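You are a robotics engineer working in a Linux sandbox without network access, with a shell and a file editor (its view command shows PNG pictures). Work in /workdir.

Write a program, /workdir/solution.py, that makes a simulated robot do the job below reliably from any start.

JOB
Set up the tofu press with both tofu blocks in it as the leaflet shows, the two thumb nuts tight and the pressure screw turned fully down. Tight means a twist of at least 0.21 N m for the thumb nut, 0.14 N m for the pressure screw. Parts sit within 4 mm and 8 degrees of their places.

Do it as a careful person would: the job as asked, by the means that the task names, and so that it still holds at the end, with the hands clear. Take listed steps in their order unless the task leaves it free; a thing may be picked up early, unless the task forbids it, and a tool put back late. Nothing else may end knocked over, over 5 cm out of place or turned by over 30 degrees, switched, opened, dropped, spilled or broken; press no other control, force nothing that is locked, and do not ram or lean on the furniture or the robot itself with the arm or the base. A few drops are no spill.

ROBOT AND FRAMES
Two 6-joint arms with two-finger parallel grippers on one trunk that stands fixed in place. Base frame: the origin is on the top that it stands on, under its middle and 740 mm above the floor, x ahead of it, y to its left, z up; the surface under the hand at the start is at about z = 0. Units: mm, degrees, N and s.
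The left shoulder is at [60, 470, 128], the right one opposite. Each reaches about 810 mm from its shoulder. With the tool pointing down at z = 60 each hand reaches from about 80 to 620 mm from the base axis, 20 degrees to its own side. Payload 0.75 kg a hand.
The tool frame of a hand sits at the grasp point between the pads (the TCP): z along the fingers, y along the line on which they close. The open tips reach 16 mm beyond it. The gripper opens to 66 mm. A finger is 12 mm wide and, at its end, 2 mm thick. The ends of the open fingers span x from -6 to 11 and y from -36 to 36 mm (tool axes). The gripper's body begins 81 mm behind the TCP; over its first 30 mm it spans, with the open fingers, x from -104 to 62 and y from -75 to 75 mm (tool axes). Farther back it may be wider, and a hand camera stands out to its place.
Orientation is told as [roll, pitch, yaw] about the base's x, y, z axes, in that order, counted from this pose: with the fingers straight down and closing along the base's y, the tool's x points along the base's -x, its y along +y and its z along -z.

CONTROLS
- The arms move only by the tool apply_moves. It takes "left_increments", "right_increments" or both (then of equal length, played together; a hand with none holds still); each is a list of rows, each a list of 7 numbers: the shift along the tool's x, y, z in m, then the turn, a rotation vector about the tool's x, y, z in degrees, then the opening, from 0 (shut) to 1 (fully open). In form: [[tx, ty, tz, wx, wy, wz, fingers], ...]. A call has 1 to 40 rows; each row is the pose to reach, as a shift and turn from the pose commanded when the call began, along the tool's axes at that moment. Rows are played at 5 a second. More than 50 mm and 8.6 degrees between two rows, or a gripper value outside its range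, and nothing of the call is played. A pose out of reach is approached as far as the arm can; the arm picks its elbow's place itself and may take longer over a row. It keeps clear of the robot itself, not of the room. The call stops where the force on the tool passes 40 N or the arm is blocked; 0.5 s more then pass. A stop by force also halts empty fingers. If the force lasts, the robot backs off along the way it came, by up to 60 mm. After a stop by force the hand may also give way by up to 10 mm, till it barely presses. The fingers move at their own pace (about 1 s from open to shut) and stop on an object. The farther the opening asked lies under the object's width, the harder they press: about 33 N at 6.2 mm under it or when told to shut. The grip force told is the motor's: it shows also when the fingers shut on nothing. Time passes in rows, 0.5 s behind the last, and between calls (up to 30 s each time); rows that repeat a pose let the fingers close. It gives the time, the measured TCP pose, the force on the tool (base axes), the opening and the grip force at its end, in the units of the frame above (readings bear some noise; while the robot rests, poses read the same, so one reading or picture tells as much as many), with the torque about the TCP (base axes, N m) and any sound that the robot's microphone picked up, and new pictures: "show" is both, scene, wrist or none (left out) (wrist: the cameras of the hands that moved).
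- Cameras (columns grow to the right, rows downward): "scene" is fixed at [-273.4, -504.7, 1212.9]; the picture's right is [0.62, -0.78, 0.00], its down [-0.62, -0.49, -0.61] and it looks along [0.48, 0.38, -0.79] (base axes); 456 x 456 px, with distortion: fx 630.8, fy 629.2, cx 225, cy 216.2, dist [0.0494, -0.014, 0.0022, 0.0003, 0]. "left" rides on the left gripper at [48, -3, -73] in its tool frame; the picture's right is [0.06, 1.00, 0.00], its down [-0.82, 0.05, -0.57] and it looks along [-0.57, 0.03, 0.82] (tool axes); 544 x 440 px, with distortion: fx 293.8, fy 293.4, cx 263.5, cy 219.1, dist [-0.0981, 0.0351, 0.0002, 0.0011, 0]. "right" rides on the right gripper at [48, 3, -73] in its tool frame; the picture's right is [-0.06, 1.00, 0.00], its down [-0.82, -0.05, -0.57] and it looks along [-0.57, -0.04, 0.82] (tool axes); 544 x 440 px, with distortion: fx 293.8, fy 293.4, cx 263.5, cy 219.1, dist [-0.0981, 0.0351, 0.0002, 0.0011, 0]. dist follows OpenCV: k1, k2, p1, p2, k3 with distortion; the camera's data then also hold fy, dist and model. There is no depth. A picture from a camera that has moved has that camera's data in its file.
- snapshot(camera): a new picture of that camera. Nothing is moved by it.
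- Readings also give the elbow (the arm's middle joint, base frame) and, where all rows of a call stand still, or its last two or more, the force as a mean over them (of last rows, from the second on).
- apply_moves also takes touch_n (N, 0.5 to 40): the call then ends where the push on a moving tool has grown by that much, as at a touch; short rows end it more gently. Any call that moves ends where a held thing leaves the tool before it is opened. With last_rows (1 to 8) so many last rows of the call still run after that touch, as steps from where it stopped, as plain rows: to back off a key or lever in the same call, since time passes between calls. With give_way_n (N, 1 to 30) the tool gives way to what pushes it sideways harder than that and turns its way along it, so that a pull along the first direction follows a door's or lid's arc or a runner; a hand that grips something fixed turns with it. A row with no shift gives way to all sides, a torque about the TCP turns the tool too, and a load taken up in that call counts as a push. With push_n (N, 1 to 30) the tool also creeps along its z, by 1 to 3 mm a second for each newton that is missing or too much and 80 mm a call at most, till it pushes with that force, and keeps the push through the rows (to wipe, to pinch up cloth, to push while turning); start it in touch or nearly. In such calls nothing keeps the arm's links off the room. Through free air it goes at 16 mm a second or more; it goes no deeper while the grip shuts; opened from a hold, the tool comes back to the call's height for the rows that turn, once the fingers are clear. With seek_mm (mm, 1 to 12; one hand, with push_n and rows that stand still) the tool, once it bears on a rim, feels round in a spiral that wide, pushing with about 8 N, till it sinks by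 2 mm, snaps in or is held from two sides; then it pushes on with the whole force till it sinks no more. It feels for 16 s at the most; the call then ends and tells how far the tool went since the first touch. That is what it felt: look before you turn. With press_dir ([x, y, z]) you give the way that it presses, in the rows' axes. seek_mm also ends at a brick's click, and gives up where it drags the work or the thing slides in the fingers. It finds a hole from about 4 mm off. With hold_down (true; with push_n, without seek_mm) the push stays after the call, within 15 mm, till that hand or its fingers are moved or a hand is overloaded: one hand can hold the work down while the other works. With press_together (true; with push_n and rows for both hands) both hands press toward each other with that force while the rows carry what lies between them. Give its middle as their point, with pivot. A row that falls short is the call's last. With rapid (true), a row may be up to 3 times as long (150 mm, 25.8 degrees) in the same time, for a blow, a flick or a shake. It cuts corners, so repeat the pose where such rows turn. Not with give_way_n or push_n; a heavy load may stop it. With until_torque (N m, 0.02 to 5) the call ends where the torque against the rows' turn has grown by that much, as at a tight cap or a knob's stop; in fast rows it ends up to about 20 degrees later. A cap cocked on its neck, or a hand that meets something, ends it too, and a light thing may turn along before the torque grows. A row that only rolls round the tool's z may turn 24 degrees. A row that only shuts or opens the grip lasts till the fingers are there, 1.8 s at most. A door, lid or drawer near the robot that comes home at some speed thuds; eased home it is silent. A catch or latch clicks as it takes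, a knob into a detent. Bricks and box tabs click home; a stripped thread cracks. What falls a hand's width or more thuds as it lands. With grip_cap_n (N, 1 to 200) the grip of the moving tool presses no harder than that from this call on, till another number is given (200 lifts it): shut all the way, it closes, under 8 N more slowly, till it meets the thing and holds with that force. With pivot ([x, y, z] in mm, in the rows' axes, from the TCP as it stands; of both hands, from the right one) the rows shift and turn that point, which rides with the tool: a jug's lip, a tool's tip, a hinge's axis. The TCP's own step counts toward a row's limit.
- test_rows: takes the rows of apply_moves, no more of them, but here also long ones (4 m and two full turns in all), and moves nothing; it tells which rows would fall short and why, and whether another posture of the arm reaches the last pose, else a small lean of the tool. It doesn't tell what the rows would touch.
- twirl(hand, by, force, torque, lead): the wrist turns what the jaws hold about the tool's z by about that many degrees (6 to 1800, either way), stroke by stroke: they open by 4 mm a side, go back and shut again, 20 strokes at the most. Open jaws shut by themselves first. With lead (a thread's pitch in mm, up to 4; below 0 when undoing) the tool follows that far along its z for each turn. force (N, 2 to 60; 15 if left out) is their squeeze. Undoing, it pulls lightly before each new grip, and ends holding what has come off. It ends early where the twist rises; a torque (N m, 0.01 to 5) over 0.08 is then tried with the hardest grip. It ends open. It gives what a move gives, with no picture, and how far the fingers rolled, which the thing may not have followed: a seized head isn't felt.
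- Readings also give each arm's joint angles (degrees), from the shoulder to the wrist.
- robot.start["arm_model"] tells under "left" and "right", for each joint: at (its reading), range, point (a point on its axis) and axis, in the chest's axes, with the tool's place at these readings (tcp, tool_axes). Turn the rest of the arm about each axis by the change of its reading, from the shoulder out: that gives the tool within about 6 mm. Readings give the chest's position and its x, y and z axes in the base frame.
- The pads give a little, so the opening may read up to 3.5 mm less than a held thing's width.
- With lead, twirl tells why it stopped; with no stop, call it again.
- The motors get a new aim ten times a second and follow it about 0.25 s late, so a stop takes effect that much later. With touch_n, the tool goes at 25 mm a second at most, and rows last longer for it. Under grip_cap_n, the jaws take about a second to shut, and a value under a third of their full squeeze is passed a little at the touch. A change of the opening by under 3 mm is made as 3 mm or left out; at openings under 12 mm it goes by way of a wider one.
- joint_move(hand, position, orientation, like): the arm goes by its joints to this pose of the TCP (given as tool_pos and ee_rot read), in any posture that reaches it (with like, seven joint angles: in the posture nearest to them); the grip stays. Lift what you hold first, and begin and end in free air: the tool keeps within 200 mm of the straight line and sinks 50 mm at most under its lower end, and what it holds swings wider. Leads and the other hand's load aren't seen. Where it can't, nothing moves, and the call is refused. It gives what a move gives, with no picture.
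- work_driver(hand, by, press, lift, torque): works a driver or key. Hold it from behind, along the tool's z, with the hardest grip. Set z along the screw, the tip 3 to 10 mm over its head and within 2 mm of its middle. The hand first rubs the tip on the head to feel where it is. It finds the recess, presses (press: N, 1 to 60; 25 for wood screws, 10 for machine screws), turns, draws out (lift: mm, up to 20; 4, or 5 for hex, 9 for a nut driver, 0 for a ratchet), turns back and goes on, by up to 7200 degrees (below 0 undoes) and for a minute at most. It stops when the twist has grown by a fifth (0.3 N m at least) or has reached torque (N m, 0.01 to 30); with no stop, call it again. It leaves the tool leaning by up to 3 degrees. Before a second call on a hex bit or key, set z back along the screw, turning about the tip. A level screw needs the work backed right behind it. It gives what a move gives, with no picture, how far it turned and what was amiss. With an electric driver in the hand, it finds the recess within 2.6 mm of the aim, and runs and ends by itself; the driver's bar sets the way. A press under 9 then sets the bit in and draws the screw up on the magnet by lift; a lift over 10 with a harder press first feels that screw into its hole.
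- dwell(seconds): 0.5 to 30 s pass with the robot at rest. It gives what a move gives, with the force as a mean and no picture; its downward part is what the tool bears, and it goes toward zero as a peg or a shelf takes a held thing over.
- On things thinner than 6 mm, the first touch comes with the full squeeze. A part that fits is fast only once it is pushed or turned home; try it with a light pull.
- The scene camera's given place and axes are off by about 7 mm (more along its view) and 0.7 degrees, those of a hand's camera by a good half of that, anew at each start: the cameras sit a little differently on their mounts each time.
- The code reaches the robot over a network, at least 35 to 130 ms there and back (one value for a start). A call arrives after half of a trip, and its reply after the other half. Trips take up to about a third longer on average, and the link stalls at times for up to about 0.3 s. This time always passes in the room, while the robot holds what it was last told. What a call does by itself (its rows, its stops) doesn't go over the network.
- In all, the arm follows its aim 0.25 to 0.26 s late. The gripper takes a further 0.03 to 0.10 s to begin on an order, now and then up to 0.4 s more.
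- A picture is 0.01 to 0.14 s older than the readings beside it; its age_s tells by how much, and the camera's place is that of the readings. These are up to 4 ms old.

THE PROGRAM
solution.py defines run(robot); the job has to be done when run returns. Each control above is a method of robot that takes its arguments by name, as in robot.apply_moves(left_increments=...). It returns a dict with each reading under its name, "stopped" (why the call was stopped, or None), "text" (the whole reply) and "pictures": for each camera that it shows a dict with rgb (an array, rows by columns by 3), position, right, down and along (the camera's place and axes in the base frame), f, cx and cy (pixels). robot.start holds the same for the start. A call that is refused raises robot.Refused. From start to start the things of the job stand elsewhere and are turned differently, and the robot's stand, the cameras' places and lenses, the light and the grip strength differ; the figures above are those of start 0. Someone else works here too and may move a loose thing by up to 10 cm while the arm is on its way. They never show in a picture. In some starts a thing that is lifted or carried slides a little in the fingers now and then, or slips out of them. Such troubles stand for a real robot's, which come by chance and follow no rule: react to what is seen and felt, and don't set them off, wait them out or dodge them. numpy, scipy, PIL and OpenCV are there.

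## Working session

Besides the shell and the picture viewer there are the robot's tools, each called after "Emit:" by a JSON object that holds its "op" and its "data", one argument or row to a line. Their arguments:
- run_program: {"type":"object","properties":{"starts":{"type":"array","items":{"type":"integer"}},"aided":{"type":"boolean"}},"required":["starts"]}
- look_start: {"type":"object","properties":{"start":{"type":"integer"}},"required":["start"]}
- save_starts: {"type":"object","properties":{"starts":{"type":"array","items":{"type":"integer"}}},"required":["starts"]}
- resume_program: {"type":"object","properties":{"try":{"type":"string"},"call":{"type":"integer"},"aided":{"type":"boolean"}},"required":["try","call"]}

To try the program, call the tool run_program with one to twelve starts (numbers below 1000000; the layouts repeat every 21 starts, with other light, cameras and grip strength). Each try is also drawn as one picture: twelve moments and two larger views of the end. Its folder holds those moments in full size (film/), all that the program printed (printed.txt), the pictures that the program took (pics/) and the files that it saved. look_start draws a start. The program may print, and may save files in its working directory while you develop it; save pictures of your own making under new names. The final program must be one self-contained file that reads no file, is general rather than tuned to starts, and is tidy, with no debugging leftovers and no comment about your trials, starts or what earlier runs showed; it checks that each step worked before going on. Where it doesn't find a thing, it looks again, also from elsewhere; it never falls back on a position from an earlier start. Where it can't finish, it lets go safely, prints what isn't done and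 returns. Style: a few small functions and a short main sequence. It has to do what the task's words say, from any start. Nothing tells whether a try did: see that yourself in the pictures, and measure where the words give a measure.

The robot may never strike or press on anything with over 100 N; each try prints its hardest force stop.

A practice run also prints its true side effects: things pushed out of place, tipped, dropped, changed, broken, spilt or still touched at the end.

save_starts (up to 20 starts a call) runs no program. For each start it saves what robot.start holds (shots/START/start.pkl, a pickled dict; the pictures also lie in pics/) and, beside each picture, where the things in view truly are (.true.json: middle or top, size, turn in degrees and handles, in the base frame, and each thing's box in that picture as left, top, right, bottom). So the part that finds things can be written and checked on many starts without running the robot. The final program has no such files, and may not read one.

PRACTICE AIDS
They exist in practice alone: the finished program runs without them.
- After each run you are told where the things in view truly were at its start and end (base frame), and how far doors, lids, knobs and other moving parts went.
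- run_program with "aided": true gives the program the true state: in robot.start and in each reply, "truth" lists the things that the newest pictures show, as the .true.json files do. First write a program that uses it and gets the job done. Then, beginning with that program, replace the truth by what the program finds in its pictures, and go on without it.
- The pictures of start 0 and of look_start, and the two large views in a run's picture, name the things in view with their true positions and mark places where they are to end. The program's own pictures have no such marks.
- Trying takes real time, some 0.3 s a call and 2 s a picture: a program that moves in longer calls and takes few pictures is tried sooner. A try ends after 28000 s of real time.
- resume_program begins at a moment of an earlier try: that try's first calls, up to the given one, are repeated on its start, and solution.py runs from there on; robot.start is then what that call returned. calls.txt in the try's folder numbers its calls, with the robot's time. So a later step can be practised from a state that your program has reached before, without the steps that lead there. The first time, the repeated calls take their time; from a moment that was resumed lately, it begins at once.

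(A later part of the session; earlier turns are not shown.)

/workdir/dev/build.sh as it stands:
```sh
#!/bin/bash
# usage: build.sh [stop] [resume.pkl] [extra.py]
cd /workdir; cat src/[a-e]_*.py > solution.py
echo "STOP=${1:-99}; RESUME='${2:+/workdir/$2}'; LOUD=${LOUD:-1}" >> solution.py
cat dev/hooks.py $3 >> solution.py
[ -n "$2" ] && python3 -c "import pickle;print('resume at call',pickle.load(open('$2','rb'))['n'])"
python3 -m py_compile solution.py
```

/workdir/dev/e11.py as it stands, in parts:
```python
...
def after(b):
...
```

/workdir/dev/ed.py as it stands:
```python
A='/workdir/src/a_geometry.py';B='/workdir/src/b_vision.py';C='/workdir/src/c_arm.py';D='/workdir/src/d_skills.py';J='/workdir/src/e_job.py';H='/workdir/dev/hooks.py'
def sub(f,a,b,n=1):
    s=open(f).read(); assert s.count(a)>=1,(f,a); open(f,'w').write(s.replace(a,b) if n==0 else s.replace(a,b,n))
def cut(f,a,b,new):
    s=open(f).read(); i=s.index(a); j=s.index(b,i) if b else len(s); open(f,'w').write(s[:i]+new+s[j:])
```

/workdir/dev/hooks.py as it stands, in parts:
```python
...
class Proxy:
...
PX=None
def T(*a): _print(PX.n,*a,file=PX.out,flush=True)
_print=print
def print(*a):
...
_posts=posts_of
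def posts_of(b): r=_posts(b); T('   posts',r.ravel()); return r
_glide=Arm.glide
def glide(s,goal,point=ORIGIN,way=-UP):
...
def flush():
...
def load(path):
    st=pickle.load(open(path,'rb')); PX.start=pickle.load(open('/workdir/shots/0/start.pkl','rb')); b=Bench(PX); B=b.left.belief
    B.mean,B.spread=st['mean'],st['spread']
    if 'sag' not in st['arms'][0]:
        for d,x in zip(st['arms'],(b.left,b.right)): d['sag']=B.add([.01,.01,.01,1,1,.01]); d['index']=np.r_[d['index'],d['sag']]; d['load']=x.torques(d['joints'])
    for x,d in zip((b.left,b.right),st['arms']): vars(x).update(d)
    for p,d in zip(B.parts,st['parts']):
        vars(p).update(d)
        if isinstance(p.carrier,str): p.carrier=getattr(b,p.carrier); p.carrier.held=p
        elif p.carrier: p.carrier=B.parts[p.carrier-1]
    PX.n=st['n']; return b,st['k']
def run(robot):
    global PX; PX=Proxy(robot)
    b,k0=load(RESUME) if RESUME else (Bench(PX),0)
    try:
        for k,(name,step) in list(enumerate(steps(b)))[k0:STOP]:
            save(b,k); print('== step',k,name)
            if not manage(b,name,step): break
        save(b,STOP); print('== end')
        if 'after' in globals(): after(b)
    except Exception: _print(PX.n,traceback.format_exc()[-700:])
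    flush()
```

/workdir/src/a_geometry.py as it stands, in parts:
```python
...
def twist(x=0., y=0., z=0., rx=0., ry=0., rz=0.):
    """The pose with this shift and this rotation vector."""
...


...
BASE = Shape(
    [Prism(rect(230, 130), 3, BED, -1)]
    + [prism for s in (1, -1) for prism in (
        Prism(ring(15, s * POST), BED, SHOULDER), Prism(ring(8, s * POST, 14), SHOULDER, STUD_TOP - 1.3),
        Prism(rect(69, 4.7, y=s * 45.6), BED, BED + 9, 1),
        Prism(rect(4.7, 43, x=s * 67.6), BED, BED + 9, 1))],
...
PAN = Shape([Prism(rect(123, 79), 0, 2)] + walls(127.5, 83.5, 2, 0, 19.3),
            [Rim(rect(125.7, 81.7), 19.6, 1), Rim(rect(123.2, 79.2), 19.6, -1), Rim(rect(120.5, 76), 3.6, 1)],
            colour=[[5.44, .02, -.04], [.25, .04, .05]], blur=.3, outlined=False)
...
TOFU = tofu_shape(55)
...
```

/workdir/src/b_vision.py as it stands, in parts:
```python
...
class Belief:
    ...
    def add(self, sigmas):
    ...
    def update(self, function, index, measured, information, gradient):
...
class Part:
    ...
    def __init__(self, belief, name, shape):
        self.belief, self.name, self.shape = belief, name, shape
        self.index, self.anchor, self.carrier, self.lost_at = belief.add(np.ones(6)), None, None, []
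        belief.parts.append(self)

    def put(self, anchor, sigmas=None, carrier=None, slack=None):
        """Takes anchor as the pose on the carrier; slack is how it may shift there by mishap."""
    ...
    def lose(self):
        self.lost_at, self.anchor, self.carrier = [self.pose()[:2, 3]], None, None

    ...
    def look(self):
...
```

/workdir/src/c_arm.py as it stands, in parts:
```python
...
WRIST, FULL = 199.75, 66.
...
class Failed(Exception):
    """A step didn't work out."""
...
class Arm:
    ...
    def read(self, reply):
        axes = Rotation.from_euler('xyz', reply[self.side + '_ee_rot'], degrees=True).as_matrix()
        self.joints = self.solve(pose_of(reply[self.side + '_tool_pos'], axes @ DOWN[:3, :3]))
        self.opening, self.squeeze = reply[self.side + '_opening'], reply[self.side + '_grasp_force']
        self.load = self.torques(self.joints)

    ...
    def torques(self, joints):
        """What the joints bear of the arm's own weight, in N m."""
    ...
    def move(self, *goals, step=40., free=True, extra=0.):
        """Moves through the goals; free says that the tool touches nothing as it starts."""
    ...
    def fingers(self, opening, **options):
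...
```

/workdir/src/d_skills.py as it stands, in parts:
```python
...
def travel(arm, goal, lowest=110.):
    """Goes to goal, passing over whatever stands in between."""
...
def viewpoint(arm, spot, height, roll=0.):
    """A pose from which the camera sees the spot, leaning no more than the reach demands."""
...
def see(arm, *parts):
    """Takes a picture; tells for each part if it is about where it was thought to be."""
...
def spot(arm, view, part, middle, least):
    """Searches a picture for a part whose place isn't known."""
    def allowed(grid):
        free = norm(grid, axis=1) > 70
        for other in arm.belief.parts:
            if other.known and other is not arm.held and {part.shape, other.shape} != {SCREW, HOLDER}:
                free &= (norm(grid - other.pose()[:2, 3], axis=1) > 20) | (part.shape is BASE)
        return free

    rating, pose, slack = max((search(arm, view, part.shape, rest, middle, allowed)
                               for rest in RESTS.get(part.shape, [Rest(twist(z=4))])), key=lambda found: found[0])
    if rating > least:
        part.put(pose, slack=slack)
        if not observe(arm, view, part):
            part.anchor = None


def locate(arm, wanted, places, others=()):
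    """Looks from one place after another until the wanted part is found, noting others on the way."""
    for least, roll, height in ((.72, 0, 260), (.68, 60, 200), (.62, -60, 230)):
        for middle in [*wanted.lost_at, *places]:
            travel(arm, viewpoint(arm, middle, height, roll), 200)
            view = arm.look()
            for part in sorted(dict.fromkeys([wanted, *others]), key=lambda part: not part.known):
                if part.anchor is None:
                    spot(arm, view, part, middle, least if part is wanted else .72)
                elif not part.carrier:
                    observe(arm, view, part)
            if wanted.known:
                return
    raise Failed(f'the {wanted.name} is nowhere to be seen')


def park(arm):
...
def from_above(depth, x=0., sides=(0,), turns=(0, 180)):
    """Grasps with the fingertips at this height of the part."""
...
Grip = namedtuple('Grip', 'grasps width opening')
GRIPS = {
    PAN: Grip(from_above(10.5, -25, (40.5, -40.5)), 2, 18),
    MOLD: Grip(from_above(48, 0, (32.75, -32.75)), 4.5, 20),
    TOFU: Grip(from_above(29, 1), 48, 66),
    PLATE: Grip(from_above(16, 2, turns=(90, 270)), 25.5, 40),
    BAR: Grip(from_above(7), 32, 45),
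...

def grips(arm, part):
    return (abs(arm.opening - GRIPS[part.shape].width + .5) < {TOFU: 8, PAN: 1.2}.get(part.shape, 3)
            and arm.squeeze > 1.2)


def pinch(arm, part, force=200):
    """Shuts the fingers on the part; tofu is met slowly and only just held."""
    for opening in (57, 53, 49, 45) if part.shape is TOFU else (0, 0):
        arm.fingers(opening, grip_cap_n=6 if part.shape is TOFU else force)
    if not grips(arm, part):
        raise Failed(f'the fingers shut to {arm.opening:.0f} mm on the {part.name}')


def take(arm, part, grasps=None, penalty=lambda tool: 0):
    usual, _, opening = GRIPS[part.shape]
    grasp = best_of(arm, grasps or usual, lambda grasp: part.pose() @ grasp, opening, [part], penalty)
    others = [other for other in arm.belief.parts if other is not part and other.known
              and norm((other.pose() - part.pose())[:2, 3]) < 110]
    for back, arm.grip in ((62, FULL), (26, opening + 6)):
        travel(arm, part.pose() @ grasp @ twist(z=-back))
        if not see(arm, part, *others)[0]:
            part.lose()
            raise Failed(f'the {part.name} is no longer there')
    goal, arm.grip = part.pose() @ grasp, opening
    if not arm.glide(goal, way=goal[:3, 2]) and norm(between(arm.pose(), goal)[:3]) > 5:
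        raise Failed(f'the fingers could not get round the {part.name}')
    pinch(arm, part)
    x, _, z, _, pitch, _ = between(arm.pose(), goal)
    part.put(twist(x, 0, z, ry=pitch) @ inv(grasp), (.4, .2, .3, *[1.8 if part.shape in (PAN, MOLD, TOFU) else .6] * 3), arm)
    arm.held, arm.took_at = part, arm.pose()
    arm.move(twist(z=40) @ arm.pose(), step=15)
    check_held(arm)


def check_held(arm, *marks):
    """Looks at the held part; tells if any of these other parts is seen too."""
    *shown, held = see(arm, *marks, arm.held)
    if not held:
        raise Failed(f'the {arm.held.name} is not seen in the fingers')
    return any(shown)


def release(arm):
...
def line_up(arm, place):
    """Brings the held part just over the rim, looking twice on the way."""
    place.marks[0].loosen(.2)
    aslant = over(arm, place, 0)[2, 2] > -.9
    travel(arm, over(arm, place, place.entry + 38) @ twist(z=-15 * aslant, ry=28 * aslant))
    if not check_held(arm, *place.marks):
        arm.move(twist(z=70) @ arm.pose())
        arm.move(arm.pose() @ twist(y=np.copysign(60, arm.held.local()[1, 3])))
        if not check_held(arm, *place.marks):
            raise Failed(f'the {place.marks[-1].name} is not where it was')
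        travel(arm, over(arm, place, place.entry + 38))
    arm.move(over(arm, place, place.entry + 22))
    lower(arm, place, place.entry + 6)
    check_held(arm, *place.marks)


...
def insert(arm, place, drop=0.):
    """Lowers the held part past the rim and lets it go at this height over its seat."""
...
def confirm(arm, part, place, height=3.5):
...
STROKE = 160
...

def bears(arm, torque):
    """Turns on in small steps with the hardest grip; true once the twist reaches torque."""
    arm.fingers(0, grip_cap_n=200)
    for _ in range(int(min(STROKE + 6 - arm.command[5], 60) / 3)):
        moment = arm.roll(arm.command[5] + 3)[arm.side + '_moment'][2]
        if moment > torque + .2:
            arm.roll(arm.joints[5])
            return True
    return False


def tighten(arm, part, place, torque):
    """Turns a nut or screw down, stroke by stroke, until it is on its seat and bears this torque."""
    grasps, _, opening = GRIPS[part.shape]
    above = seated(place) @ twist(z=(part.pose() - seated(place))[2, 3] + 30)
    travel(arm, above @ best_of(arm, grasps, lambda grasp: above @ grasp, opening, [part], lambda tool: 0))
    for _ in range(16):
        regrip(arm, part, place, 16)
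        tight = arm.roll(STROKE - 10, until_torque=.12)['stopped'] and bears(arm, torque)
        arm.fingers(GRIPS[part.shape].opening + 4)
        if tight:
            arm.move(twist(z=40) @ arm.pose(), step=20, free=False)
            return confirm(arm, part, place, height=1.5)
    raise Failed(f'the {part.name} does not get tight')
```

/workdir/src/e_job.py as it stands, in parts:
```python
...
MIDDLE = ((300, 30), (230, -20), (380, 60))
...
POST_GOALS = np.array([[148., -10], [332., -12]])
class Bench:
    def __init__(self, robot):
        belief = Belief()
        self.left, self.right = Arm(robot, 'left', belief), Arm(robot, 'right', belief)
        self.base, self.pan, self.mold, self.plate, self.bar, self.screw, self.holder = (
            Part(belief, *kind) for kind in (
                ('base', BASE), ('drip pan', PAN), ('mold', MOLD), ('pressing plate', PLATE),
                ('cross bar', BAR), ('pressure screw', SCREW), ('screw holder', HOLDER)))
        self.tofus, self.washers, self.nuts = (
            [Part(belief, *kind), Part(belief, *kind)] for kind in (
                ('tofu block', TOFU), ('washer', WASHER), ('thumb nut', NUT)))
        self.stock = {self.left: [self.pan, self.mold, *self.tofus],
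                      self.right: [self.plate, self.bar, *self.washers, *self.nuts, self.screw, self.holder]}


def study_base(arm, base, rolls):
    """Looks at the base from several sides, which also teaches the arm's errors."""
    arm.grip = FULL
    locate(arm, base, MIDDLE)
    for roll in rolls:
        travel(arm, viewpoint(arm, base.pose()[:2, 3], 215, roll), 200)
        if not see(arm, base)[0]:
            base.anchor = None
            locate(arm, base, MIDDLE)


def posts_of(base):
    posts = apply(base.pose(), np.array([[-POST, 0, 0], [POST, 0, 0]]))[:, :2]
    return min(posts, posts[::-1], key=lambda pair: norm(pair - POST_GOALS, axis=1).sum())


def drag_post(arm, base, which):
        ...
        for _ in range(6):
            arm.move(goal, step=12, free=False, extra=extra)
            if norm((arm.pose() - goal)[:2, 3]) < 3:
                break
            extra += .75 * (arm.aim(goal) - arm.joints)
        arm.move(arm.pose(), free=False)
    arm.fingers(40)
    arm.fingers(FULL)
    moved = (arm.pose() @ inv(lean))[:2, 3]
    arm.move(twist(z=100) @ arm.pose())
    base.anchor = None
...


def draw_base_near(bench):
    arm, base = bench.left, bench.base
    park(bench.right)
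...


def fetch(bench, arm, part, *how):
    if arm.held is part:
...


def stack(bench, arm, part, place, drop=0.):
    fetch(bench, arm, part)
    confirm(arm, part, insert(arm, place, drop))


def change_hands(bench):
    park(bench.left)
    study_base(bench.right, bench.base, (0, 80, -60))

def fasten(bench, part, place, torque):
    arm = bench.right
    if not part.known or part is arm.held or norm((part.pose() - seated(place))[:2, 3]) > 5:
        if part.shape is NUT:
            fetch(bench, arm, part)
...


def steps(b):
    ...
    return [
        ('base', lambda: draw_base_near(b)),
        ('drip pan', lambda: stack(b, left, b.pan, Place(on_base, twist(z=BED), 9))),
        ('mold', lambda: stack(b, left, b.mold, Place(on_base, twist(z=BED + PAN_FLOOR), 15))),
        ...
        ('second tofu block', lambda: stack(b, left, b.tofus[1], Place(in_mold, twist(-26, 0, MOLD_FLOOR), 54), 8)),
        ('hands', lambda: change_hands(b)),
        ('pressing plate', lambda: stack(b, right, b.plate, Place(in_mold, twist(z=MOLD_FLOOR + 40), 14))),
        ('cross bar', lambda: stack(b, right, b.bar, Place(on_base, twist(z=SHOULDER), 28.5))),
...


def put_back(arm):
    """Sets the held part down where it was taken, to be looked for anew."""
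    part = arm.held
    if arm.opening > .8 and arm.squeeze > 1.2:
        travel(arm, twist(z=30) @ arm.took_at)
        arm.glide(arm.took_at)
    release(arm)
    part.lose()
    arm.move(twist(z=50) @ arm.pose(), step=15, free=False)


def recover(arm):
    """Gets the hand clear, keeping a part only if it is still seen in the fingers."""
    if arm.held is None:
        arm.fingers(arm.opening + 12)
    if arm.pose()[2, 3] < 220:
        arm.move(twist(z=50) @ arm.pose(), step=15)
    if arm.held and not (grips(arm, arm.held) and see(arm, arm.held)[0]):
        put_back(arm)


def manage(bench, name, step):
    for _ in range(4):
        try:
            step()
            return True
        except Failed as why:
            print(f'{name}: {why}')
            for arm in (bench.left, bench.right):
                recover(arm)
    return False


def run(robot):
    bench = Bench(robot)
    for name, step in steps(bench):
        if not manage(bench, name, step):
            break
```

```bash
cd /workdir; cat > solution.py <<'E'
import numpy as np
def run(robot):
    def f(op,rz=0,z=0,n=1,**k):
        r=robot.apply_moves(right_increments=[[0,0,z*(i+1)/n,0,0,rz*(i+1)/n,op/66] for i in range(n)],**k)
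        s='%.1f:%.2f%s%s'%(r['right_joint angles'][6],r['right_moment'][2],'*' if r['stopped'] else '',' HEARD' if 'heard' in r['text'] else '')
        return s
    def dw():
        r=robot.dwell(seconds=2); return 'dw %.1f:%.2f'%(r['right_joint angles'][6],r['right_moment'][2])
    print('start',f(0))
    print('stroke',f(0,310,n=13,until_torque=.12),dw(),f(0,grip_cap_n=200))
    print('on',*[f(0,1) for _ in range(10)],dw())
    print('back',*[f(0,-1) for _ in range(22)],dw())
    print('on',*[f(0,2) for _ in range(22)],dw())
    print('open',f(48),f(48),f(48,z=-.03))
    print('free on',*[f(48,1) for _ in range(5)],dw())
    print('free back',*[f(48,-1) for _ in range(5)],dw())
    print('free on3',*[f(48,3) for _ in range(5)],dw())
E
cat > dev/mon.sh <<'E'
while true; do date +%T; ps -eo pcpu,rss,comm,args --sort=-pcpu | head -5 | cut -c1-120; sleep 30; done
E
(setsid timeout 400 bash dev/mon.sh > dev/mon.txt 2>&1 &)
```

```text
(no output)
```

Emit:
{"op": "resume_program", "data": {
  "try": "039_start3",
  "call": 523
}}

```text
start 3: the program ran to its end; ended at 852 s after 82 calls; force stops 0; side effects: tp tofu1 broken; picture: runs/042_start3/film.png
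truly, at the start (base frame, mm): tofu press base middle [328.0, 19.0, 71.0], turned 115.0 degrees; drip pan middle [268.0, 310.0, 14.0], turned 89.0 degrees; tofu mold middle [374.0, 310.0, 35.0], turned -90.0 degrees; tofu block middle [469.0, 355.0, 24.0], turned -90.0 degrees; tofu block middle [438.0, 216.0, 24.0], turned -90.0 degrees; pressing plate middle [257.0, -286.0, 19.0], turned -93.0 degrees; cross bar middle [327.0, -290.0, 12.0], turned -93.0 degrees; nylon washer middle [429.0, -225.0, 15.0], turned -93.0 degrees; nylon washer middle [426.0, -285.0, 15.0], turned -93.0 degrees; thumb nut middle [497.0, -213.0, 12.0], turned 131.0 degrees; thumb nut middle [483.0, -382.0, 12.0], turned -6.0 degrees; pressure screw middle [517.0, -275.0, 20.0], turned -176.0 degrees; blue prep tray middle [366.0, 300.0, 6.0], turned -90.0 degrees; beige prep tray middle [360.0, -292.0, 15.0], turned -93.0 degrees; tofu press leaflet middle [648.0, -24.0, 133.0], turned -90.0 degrees
truly, at the end (base frame, mm): tofu press base middle [244.0, -22.0, 71.0], turned 168.0 degrees; drip pan middle [244.0, -23.0, 32.0], turned 169.0 degrees; tofu mold middle [243.0, -22.0, 57.0], turned -11.0 degrees; tofu block middle [218.0, -17.0, 54.0], turned -11.0 degrees; tofu block middle [269.0, -27.0, 54.0], turned 169.0 degrees; pressing plate middle [242.0, -22.0, 89.0], turned -11.0 degrees; cross bar middle [244.0, -23.0, 120.0], turned 168.0 degrees; nylon washer middle [155.0, -4.0, 130.0], turned -50.0 degrees; nylon washer middle [334.0, -40.0, 130.0], turned -17.0 degrees; thumb nut middle [334.0, -40.0, 140.0], turned 136.0 degrees; thumb nut middle [483.0, -382.0, 12.0], turned -6.0 degrees; pressure screw middle [517.0, -275.0, 20.0], turned -176.0 degrees; napkin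 middle [322.0, 514.0, 17.0], its own corners [[263.0, 577.0, 1.0], [244.0, 437.0, 1.0], [401.0, 448.0, 1.0], [384.0, 594.0, 1.0]], 25% lying open; blue prep tray middle [366.0, 300.0, 6.0], turned -90.0 degrees; beige prep tray middle [360.0, -292.0, 15.0], turned -93.0 degrees; tofu press leaflet middle [648.0, -24.0, 133.0], turned -90.0 degrees
start -159.7:-0.03
stroke -77.1:-0.32* dw -77.5:-0.11 -77.5:0.00
on -77.5:0.20 -76.7:0.34 -75.7:0.36 -74.6:0.41 -73.7:0.40 -72.5:0.39 -72.0:0.40 -70.7:0.49 -69.7:0.49 -68.7:0.51 dw -68.2:0.21
back -68.3:-0.16 -68.9:-0.36 -69.6:-0.35 -70.7:-0.43 -71.4:-0.43 -72.6:-0.37 -73.6:-0.39 -74.6:-0.39 -75.7:-0.35 -76.7:-0.34 -77.6:-0.33 -78.7:-0.31 -79.6:-0.30 -80.9:-0.30 -81.9:-0.21 -83.0:-0.21 -83.8:-0.21 -84.7:-0.22 -85.5:-0.18 -86.9:-0.18 -87.7:-0.16 -88.8:-0.16 dw -88.9:-0.16
on -88.4:0.21 -86.4:0.21 -84.4:0.24 -82.3:0.26 -80.2:0.29 -78.4:0.33 -76.5:0.35 -74.8:0.38 -72.6:0.38 -70.7:0.48 -69.1:0.50 -67.1:0.52 -65.0:0.63 -63.3:0.65 -61.1:0.68 -59.5:0.73 -57.0:0.79 -55.6:0.75 -53.2:0.70 -51.3:0.70 -49.1:0.64 -47.2:0.58 dw -46.7:0.43
open -46.7:-0.05 -46.7:-0.02 -46.2:0.09
free on -45.4:0.11 -44.3:0.07 -43.3:0.06 -42.3:0.09 -41.1:0.09 dw -41.0:0.05
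free back -41.4:-0.10 -42.4:-0.06 -43.5:-0.10 -44.4:-0.06 -45.4:-0.10 dw -45.5:-0.09
free on3 -43.3:0.05 -40.2:0.08 -37.3:0.06 -34.1:0.09 -31.1:0.07 dw -31.1:0.10
```

```bash
cd /workdir; tail -12 dev/mon.txt; nproc; free -g
```

```text
bash: line 192: setsid: command not found
2
               total        used        free      shared  buff/cache   available
Mem:               3           0           3           0           0           3
Swap:              0           0           0
```

```bash
cd /workdir; cat > /tmp/e.py <<'E'
exec(open('dev/ed.py').read())
sub(C,"self.opening, self.squeeze = reply[self.side + '_opening'], reply[self.side + '_grasp_force']\n        self.load = self.torques(self.joints)",
      "self.opening, self.load = reply[self.side + '_opening'], self.torques(self.joints)")
cut(D,"def grips(","def take(",'''def grips(arm, part):
    return abs(arm.opening - GRIPS[part.shape].width + .5) < {TOFU: 5, PAN: 1.2}.get(part.shape, 3)


def pinch(arm, part, force=200):
    """Shuts the fingers on the part; tofu is only just held."""
    arm.fingers(0, grip_cap_n=3.3 if part.shape is TOFU else force)
    arm.fingers(0)
    if not grips(arm, part):
        raise Failed(f'the fingers shut to {arm.opening:.0f} mm on the {part.name}')


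''')
sub(D,"TOFU: Grip(from_above(29, 1), 48, 66)","TOFU: Grip(from_above(29, 1), 49, 66)")
sub(D,"    if not held:\n","    if not (held and grips(arm, arm.held)):\n")
cut(D,"def bears(","def tighten(",'''def bears(arm, torque):
    """Turns on in small steps with the hardest grip; true once the twist is safely over torque."""
    arm.fingers(0, grip_cap_n=200)
    return any(arm.roll(arm.command[5] + 1.5)[arm.side + '_moment'][2] > torque + .25
               for _ in range(int(min(STROKE + 6 - arm.command[5], 45) / 1.5)))


''')
sub(B,"self.index, self.anchor, self.carrier, self.lost_at = belief.add(np.ones(6)), None, None, []","self.index, self.anchor, self.carrier, self.lost_at = belief.add(np.ones(6)), None, None, None")
sub(B,"self.lost_at, self.anchor, self.carrier = [self.pose()[:2, 3]], None, None","self.lost_at, self.anchor, self.carrier = self.pose(), None, None")
sub(D,"""    if rating > least:
        part.put(pose, slack=slack)
""","""    if part.shape is BASE and part.lost_at is not None and (inv(part.lost_at) @ pose)[0, 0] < 0:
        pose = pose @ twist(rz=180)
    if rating > least:
        part.put(pose, slack=slack)
""")
sub(D,"""    for least, roll, height in ((.72, 0, 260), (.68, 60, 200), (.62, -60, 230)):
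        for middle in [*wanted.lost_at, *places]:
""","""    places = places if wanted.lost_at is None else [wanted.lost_at[:2, 3], *places]
    for least, roll, height in ((.72, 0, 260), (.68, 60, 200), (.62, -60, 230)):
        for middle in places:
""")
sub(D,"""        if not check_held(arm, *place.marks):
            raise Failed(f'the {place.marks[-1].name} is not where it was')
""","""        if not check_held(arm, *place.marks):
            place.marks[0].lose()
            raise Failed(f'the {place.marks[-1].name} is not where it was')
""")
cut(J,"def study_base(","def posts_of(",'''def study_base(arm, base, rolls):
    """Looks at the base from several sides, which also teaches the arm's errors."""
    arm.grip = FULL
    locate(arm, base, MIDDLE)
    for roll in rolls:
        travel(arm, viewpoint(arm, base.pose()[:2, 3], 215, roll), 200)
        check_base(arm, base)


def check_base(arm, base):
    if not see(arm, base)[0]:
        base.lose()
        raise Failed('the base is not where it was')


''')
sub(J,"""    if not see(arm, base)[0]:
        return
    post, before = posts_of(base)[which], base.pose()
""","""    check_base(arm, base)
    post = posts_of(base)[which]
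""")
cut(J,"    moved = (arm.pose() @ inv(lean))","def draw_base_near",'''    base.put(twist(*((arm.pose() @ inv(lean))[:2, 3] - post) / 2) @ base.pose())
    base.lose()
    arm.move(twist(z=100) @ arm.pose())
    locate(arm, base, MIDDLE)


''')
cut(J,"def draw_base_near","def fetch(",'''def draw_base_near(arm, base):
    """Drags the base by its posts to where both arms reach it from above."""
    study_base(arm, base, (70, -50))
    which = 0
    for _ in range(10):
        misses = norm(posts_of(base) - POST_GOALS, axis=1)
        if misses.max() < 9:
            return
        which = which if misses[which] > 6 else 1 - which
        drag_post(arm, base, which)
        which = 1 - which
    raise Failed('the base could not be drawn within reach')


def turn_to(bench, arm):
    """Makes this arm the one that works at the base, with the other one out of its way."""
    if not (bench.base.known and bench.working):
        bench.working = None
        for one in (bench.right, bench.left):
            put_back(one)
        park(bench.right)
        draw_base_near(bench.left, bench.base)
        bench.working = bench.left
    if bench.working is not arm:
        park(bench.working)
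        study_base(arm, bench.base, (0, 80, -60))
        bench.working = arm


''')
cut(J,"def stack(","def fasten(",'''def stack(bench, arm, part, place, drop=0.):
    turn_to(bench, arm)
    fetch(bench, arm, part)
    confirm(arm, part, insert(arm, place, drop))


''')
sub(J,"    arm = bench.right\n    if not part.known","    arm = bench.right\n    turn_to(bench, arm)\n    if not part.known")
sub(J,"        ('base', lambda: draw_base_near(b)),\n","        ('base', lambda: turn_to(b, left)),\n")
sub(J,"        ('hands', lambda: change_hands(b)),\n","")
sub(J,"        self.stock = {","        self.working = None\n        self.stock = {")
cut(J,"def put_back(",None,'''def put_back(arm):
    """Sets a held part down where it was taken, to be looked for anew."""
    part = arm.held
    if part is None:
        return
    if grips(arm, part):
        travel(arm, twist(z=30) @ arm.took_at)
        arm.glide(arm.took_at)
    release(arm)
    part.lose()
    arm.move(twist(z=50) @ arm.pose(), step=15, free=False)


def recover(arm):
    """Gets the hand clear, keeping a part only if it is still seen in the fingers."""
    if arm.held is None:
        arm.fingers(arm.opening + 12)
    if arm.pose()[2, 3] < 220:
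        arm.move(twist(z=50) @ arm.pose(), step=15)
    if arm.held and not (grips(arm, arm.held) and see(arm, arm.held)[0]):
        put_back(arm)


def succeeds(name, action, *arguments):
    try:
        action(*arguments)
    except Failed as why:
        print(f'{name}: {why}')
        return False
    return True


def manage(bench, name, step):
    for _ in range(5):
        if succeeds(name, step):
            return True
        for arm in (bench.left, bench.right):
            succeeds(name, recover, arm)
    return False


def withdraw(arm):
    put_back(arm)
    arm.fingers(FULL)
    park(arm)


def run(robot):
    bench = Bench(robot)
    to_do = steps(bench)
    while to_do and manage(bench, *to_do[0]):
        del to_do[0]
    for arm in (bench.left, bench.right):
        succeeds('withdrawing', withdraw, arm)
    print('Not done: ' + ', '.join(name for name, _ in to_do) if to_do else 'The tofu press is set up.')
''')
# hooks
sub(H,"'k':k,","'k':k,'working':b.working and b.working.side,")
sub(H,"    PX.n=st['n']; return","    b.working=st.get('working') and getattr(b,st['working'])\n    PX.n=st['n']; return")
sub(H,"        if 'after' in globals(): after(b)\n","        if 'after' in globals(): after(b)\n        elif STOP==99:\n            for arm in (b.left,b.right): succeeds('withdrawing',withdraw,arm)\n")
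sub(H,"    flush()\n","    flush(); T('   cpu',time.process_time(),'wall',time.time()-T0); _print('last step',k,name,'calls',PX.n)\n    if PROF: PROF.disable(); PROF.dump_stats('prof.out')\n") if 0 else None
s=open(H).read()
s=s.replace("def run(robot):\n    global PX; PX=Proxy(robot)\n","def run(robot):\n    global PX; PX=Proxy(robot); T0=time.time()\n    import cProfile; PROF=cProfile.Profile(time.process_time) if os.path.exists('/workdir/dev/PROF') else None\n    if PROF: PROF.enable()\n")
s=s.rstrip()+"; T('   cpu',time.process_time(),'wall',time.time()-T0); _print('last step',k,name,'calls',PX.n)\n    if PROF: PROF.disable(); PROF.dump_stats('prof.out')\n"
open(H,'w').write(s)
E
python3 /tmp/e.py; tail -14 dev/hooks.py; cat dev/viz.py; LOUD=0 dev/build.sh
```

```text
    import cProfile; PROF=cProfile.Profile(time.process_time) if os.path.exists('/workdir/dev/PROF') else None
    if PROF: PROF.enable()
    b,k0=load(RESUME) if RESUME else (Bench(PX),0)
    try:
        for k,(name,step) in list(enumerate(steps(b)))[k0:STOP]:
            save(b,k); print('== step',k,name)
            if not manage(b,name,step): break
        save(b,STOP); print('== end')
        if 'after' in globals(): after(b)
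        elif STOP==99:
            for arm in (b.left,b.right): succeeds('withdrawing',withdraw,arm)
    except Exception: _print(PX.n,traceback.format_exc()[-700:])
    flush(); T('   cpu',time.process_time(),'wall',time.time()-T0); _print('last step',k,name,'calls',PX.n)
    if PROF: PROF.disable(); PROF.dump_stats('prof.out')
def draw(arm,view,parts,z=2,extra=()):
    im=cv2.resize(np.clip(view.image**(1/2.2)*255,0,255).astype(np.uint8)[:,:,::-1],None,fx=z,fy=z,interpolation=cv2.INTER_CUBIC)
    into=inv(arm.camera())
    for sh,T,col in [(p.look(),p.pose(),(255,0,255)) for p in parts if p.known]+[(s,T,(0,200,0)) for s,T in extra]:
        M=into@T; P=apply(M,sh.seen_from(M).points); ok=view.free[view.cells(P)]>0
        for o in parts:
            if o.known and o.look() is not sh:
                N=inv(into@o.pose()); ok&=~o.shape.hides(N[:3,3],apply(N,P))
        for p in view.pixels(P[ok]): cv2.circle(im,tuple(np.round(((p+.5)*z-.5)*16).astype(int)),int(7*z),col,-1,cv2.LINE_AA,4)
    return im
def tile(ims,cols,out):
    H=max(i.shape[0] for i in ims); W=max(i.shape[1] for i in ims)
    ims=[cv2.copyMakeBorder(i,0,H-i.shape[0],0,W-i.shape[1],0) for i in ims]
    while len(ims)%cols: ims.append(ims[0]*0)
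    cv2.imwrite(out,np.vstack([np.hstack(ims[i:i+cols]) for i in range(0,len(ims),cols)]))
```

```bash
cd /workdir; cat > dev/prof.py <<'E'
import sys,pickle,cProfile,pstats,time
src=''.join(open('/workdir/src/'+f).read() for f in sorted(__import__('os').listdir('/workdir/src')) if f.endswith('.py'))
exec(compile(src,'/tmp/sol.py','exec')); open('/tmp/sol.py','w').write(src)
class R: start=pickle.load(open('/workdir/shots/0/start.pkl','rb'))
def load(path):
    st=pickle.load(open(path,'rb')); b=Bench(R); B=b.left.belief; B.mean,B.spread=st['mean'],st['spread']
    for x,d in zip((b.left,b.right),st['arms']): vars(x).update(d)
    for p,d in zip(B.parts,st['parts']):
        vars(p).update(d)
        if isinstance(p.lost_at,list): p.lost_at=None
        if isinstance(p.carrier,str): p.carrier=getattr(b,p.carrier); p.carrier.held=p
        elif p.carrier: p.carrier=B.parts[p.carrier-1]
    return b
def snap(run,n):
    o=pickle.load(open('/workdir/runs/%s/l%04d.pkl'%(run,n),'rb')); R.snapshot=staticmethod(lambda camera:{'pictures':{camera:o['pic']}}); return o
if __name__=='__main__':
    t=time.process_time(); b=load('/workdir/runs/039_start3/ck10.pkl'); print('init',time.process_time()-t)
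    snap('039_start3',406); P=cProfile.Profile(time.process_time); P.enable()
    t=time.process_time(); print(see(b.right,b.base,b.bar,b.washers[1])); print('see',time.process_time()-t)
    P.disable(); pstats.Stats(P).sort_stats('cumtime').print_stats(16)
    b=load('/workdir/runs/039_start3/ck6.pkl'); snap('039_start3',267); v=b.right.look()
    P=cProfile.Profile(time.process_time); P.enable()
    for p in b.stock[b.right]:
        t=time.process_time(); spot(b.right,v,p,(350,-270),.72); print(p.name,p.known,round(time.process_time()-t,1))
    P.disable(); pstats.Stats(P).sort_stats('cumtime').print_stats(14)
E
python3 dev/prof.py | grep -v "^$" | cut -c1-130; env | grep -i thread
```

```text
init 0.38025138800000013
[np.True_, np.True_, np.True_]
see 1.184920318
         194783 function calls (194174 primitive calls) in 1.185 seconds
   Ordered by: cumulative time
   List reduced from 206 to 16 due to restriction <16>
   ncalls  tottime  percall  cumtime  percall filename:lineno(function)
        1    0.000    0.000    1.185    1.185 /tmp/sol.py:768(see)
        3    0.001    0.000    1.175    0.392 /tmp/sol.py:446(observe)
        4    0.000    0.000    0.591    0.148 /tmp/sol.py:455(match)
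       12    0.011    0.001    0.549    0.046 /tmp/sol.py:388(slopes)
        4    0.005    0.001    0.519    0.130 /tmp/sol.py:293(polish)
      480    0.004    0.000    0.361    0.001 /tmp/sol.py:452(relative)
        3    0.002    0.001    0.354    0.118 /tmp/sol.py:395(update)
       28    0.018    0.001    0.272    0.010 /tmp/sol.py:142(seen_from)
       24    0.092    0.004    0.262    0.011 /tmp/sol.py:280(rate)
      513    0.010    0.000    0.244    0.000 /tmp/sol.py:579(camera)
     7291    0.069    0.000    0.224    0.000 /tmp/sol.py:22(twist)
      515    0.011    0.000    0.190    0.000 /tmp/sol.py:571(pose)
      644    0.111    0.000    0.190    0.000 /tmp/sol.py:129(hides)
      494    0.038    0.000    0.184    0.000 /tmp/sol.py:37(between)
      515    0.043    0.000    0.168    0.000 /tmp/sol.py:553(chain)
pressing plate True 4.7
cross bar True 1.9
washer True 2.6
washer True 2.6
thumb nut True 2.8
thumb nut False 3.0
pressure screw True 27.7
screw holder True 11.3
         2069884 function calls (2069645 primitive calls) in 56.606 seconds
   Ordered by: cumulative time
   List reduced from 178 to 14 due to restriction <14>
   ncalls  tottime  percall  cumtime  percall filename:lineno(function)
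        8    0.000    0.000   56.608    7.076 /tmp/sol.py:774(spot)
     30/8    0.001    0.000   55.393    6.924 {built-in method builtins.max}
       19    0.003    0.000   55.393    2.915 /tmp/sol.py:783(<genexpr>)
       11    0.718    0.065   55.390    5.035 /tmp/sol.py:481(search)
      709   15.973    0.023   40.995    0.058 /tmp/sol.py:280(rate)
     1570    0.520    0.000   19.373    0.012 /tmp/sol.py:244(cells)
      853    6.810    0.008   18.743    0.022 /tmp/sol.py:272(likeness)
     1666   13.607    0.008   15.258    0.009 /tmp/sol.py:236(pixels)
     2609    5.879    0.002    5.885    0.002 /tmp/sol.py:43(apply)
    69984    2.813    0.000    2.813    0.000 {method 'reduce' of 'numpy.ufunc' objects}
       96    0.070    0.001    2.612    0.027 /tmp/sol.py:293(polish)
     7565    0.029    0.000    2.597    0.000 {method 'sum' of 'numpy.ndarray' objects}
    12886    0.429    0.000    2.387    0.000 /tmp/sol.py:37(between)
```

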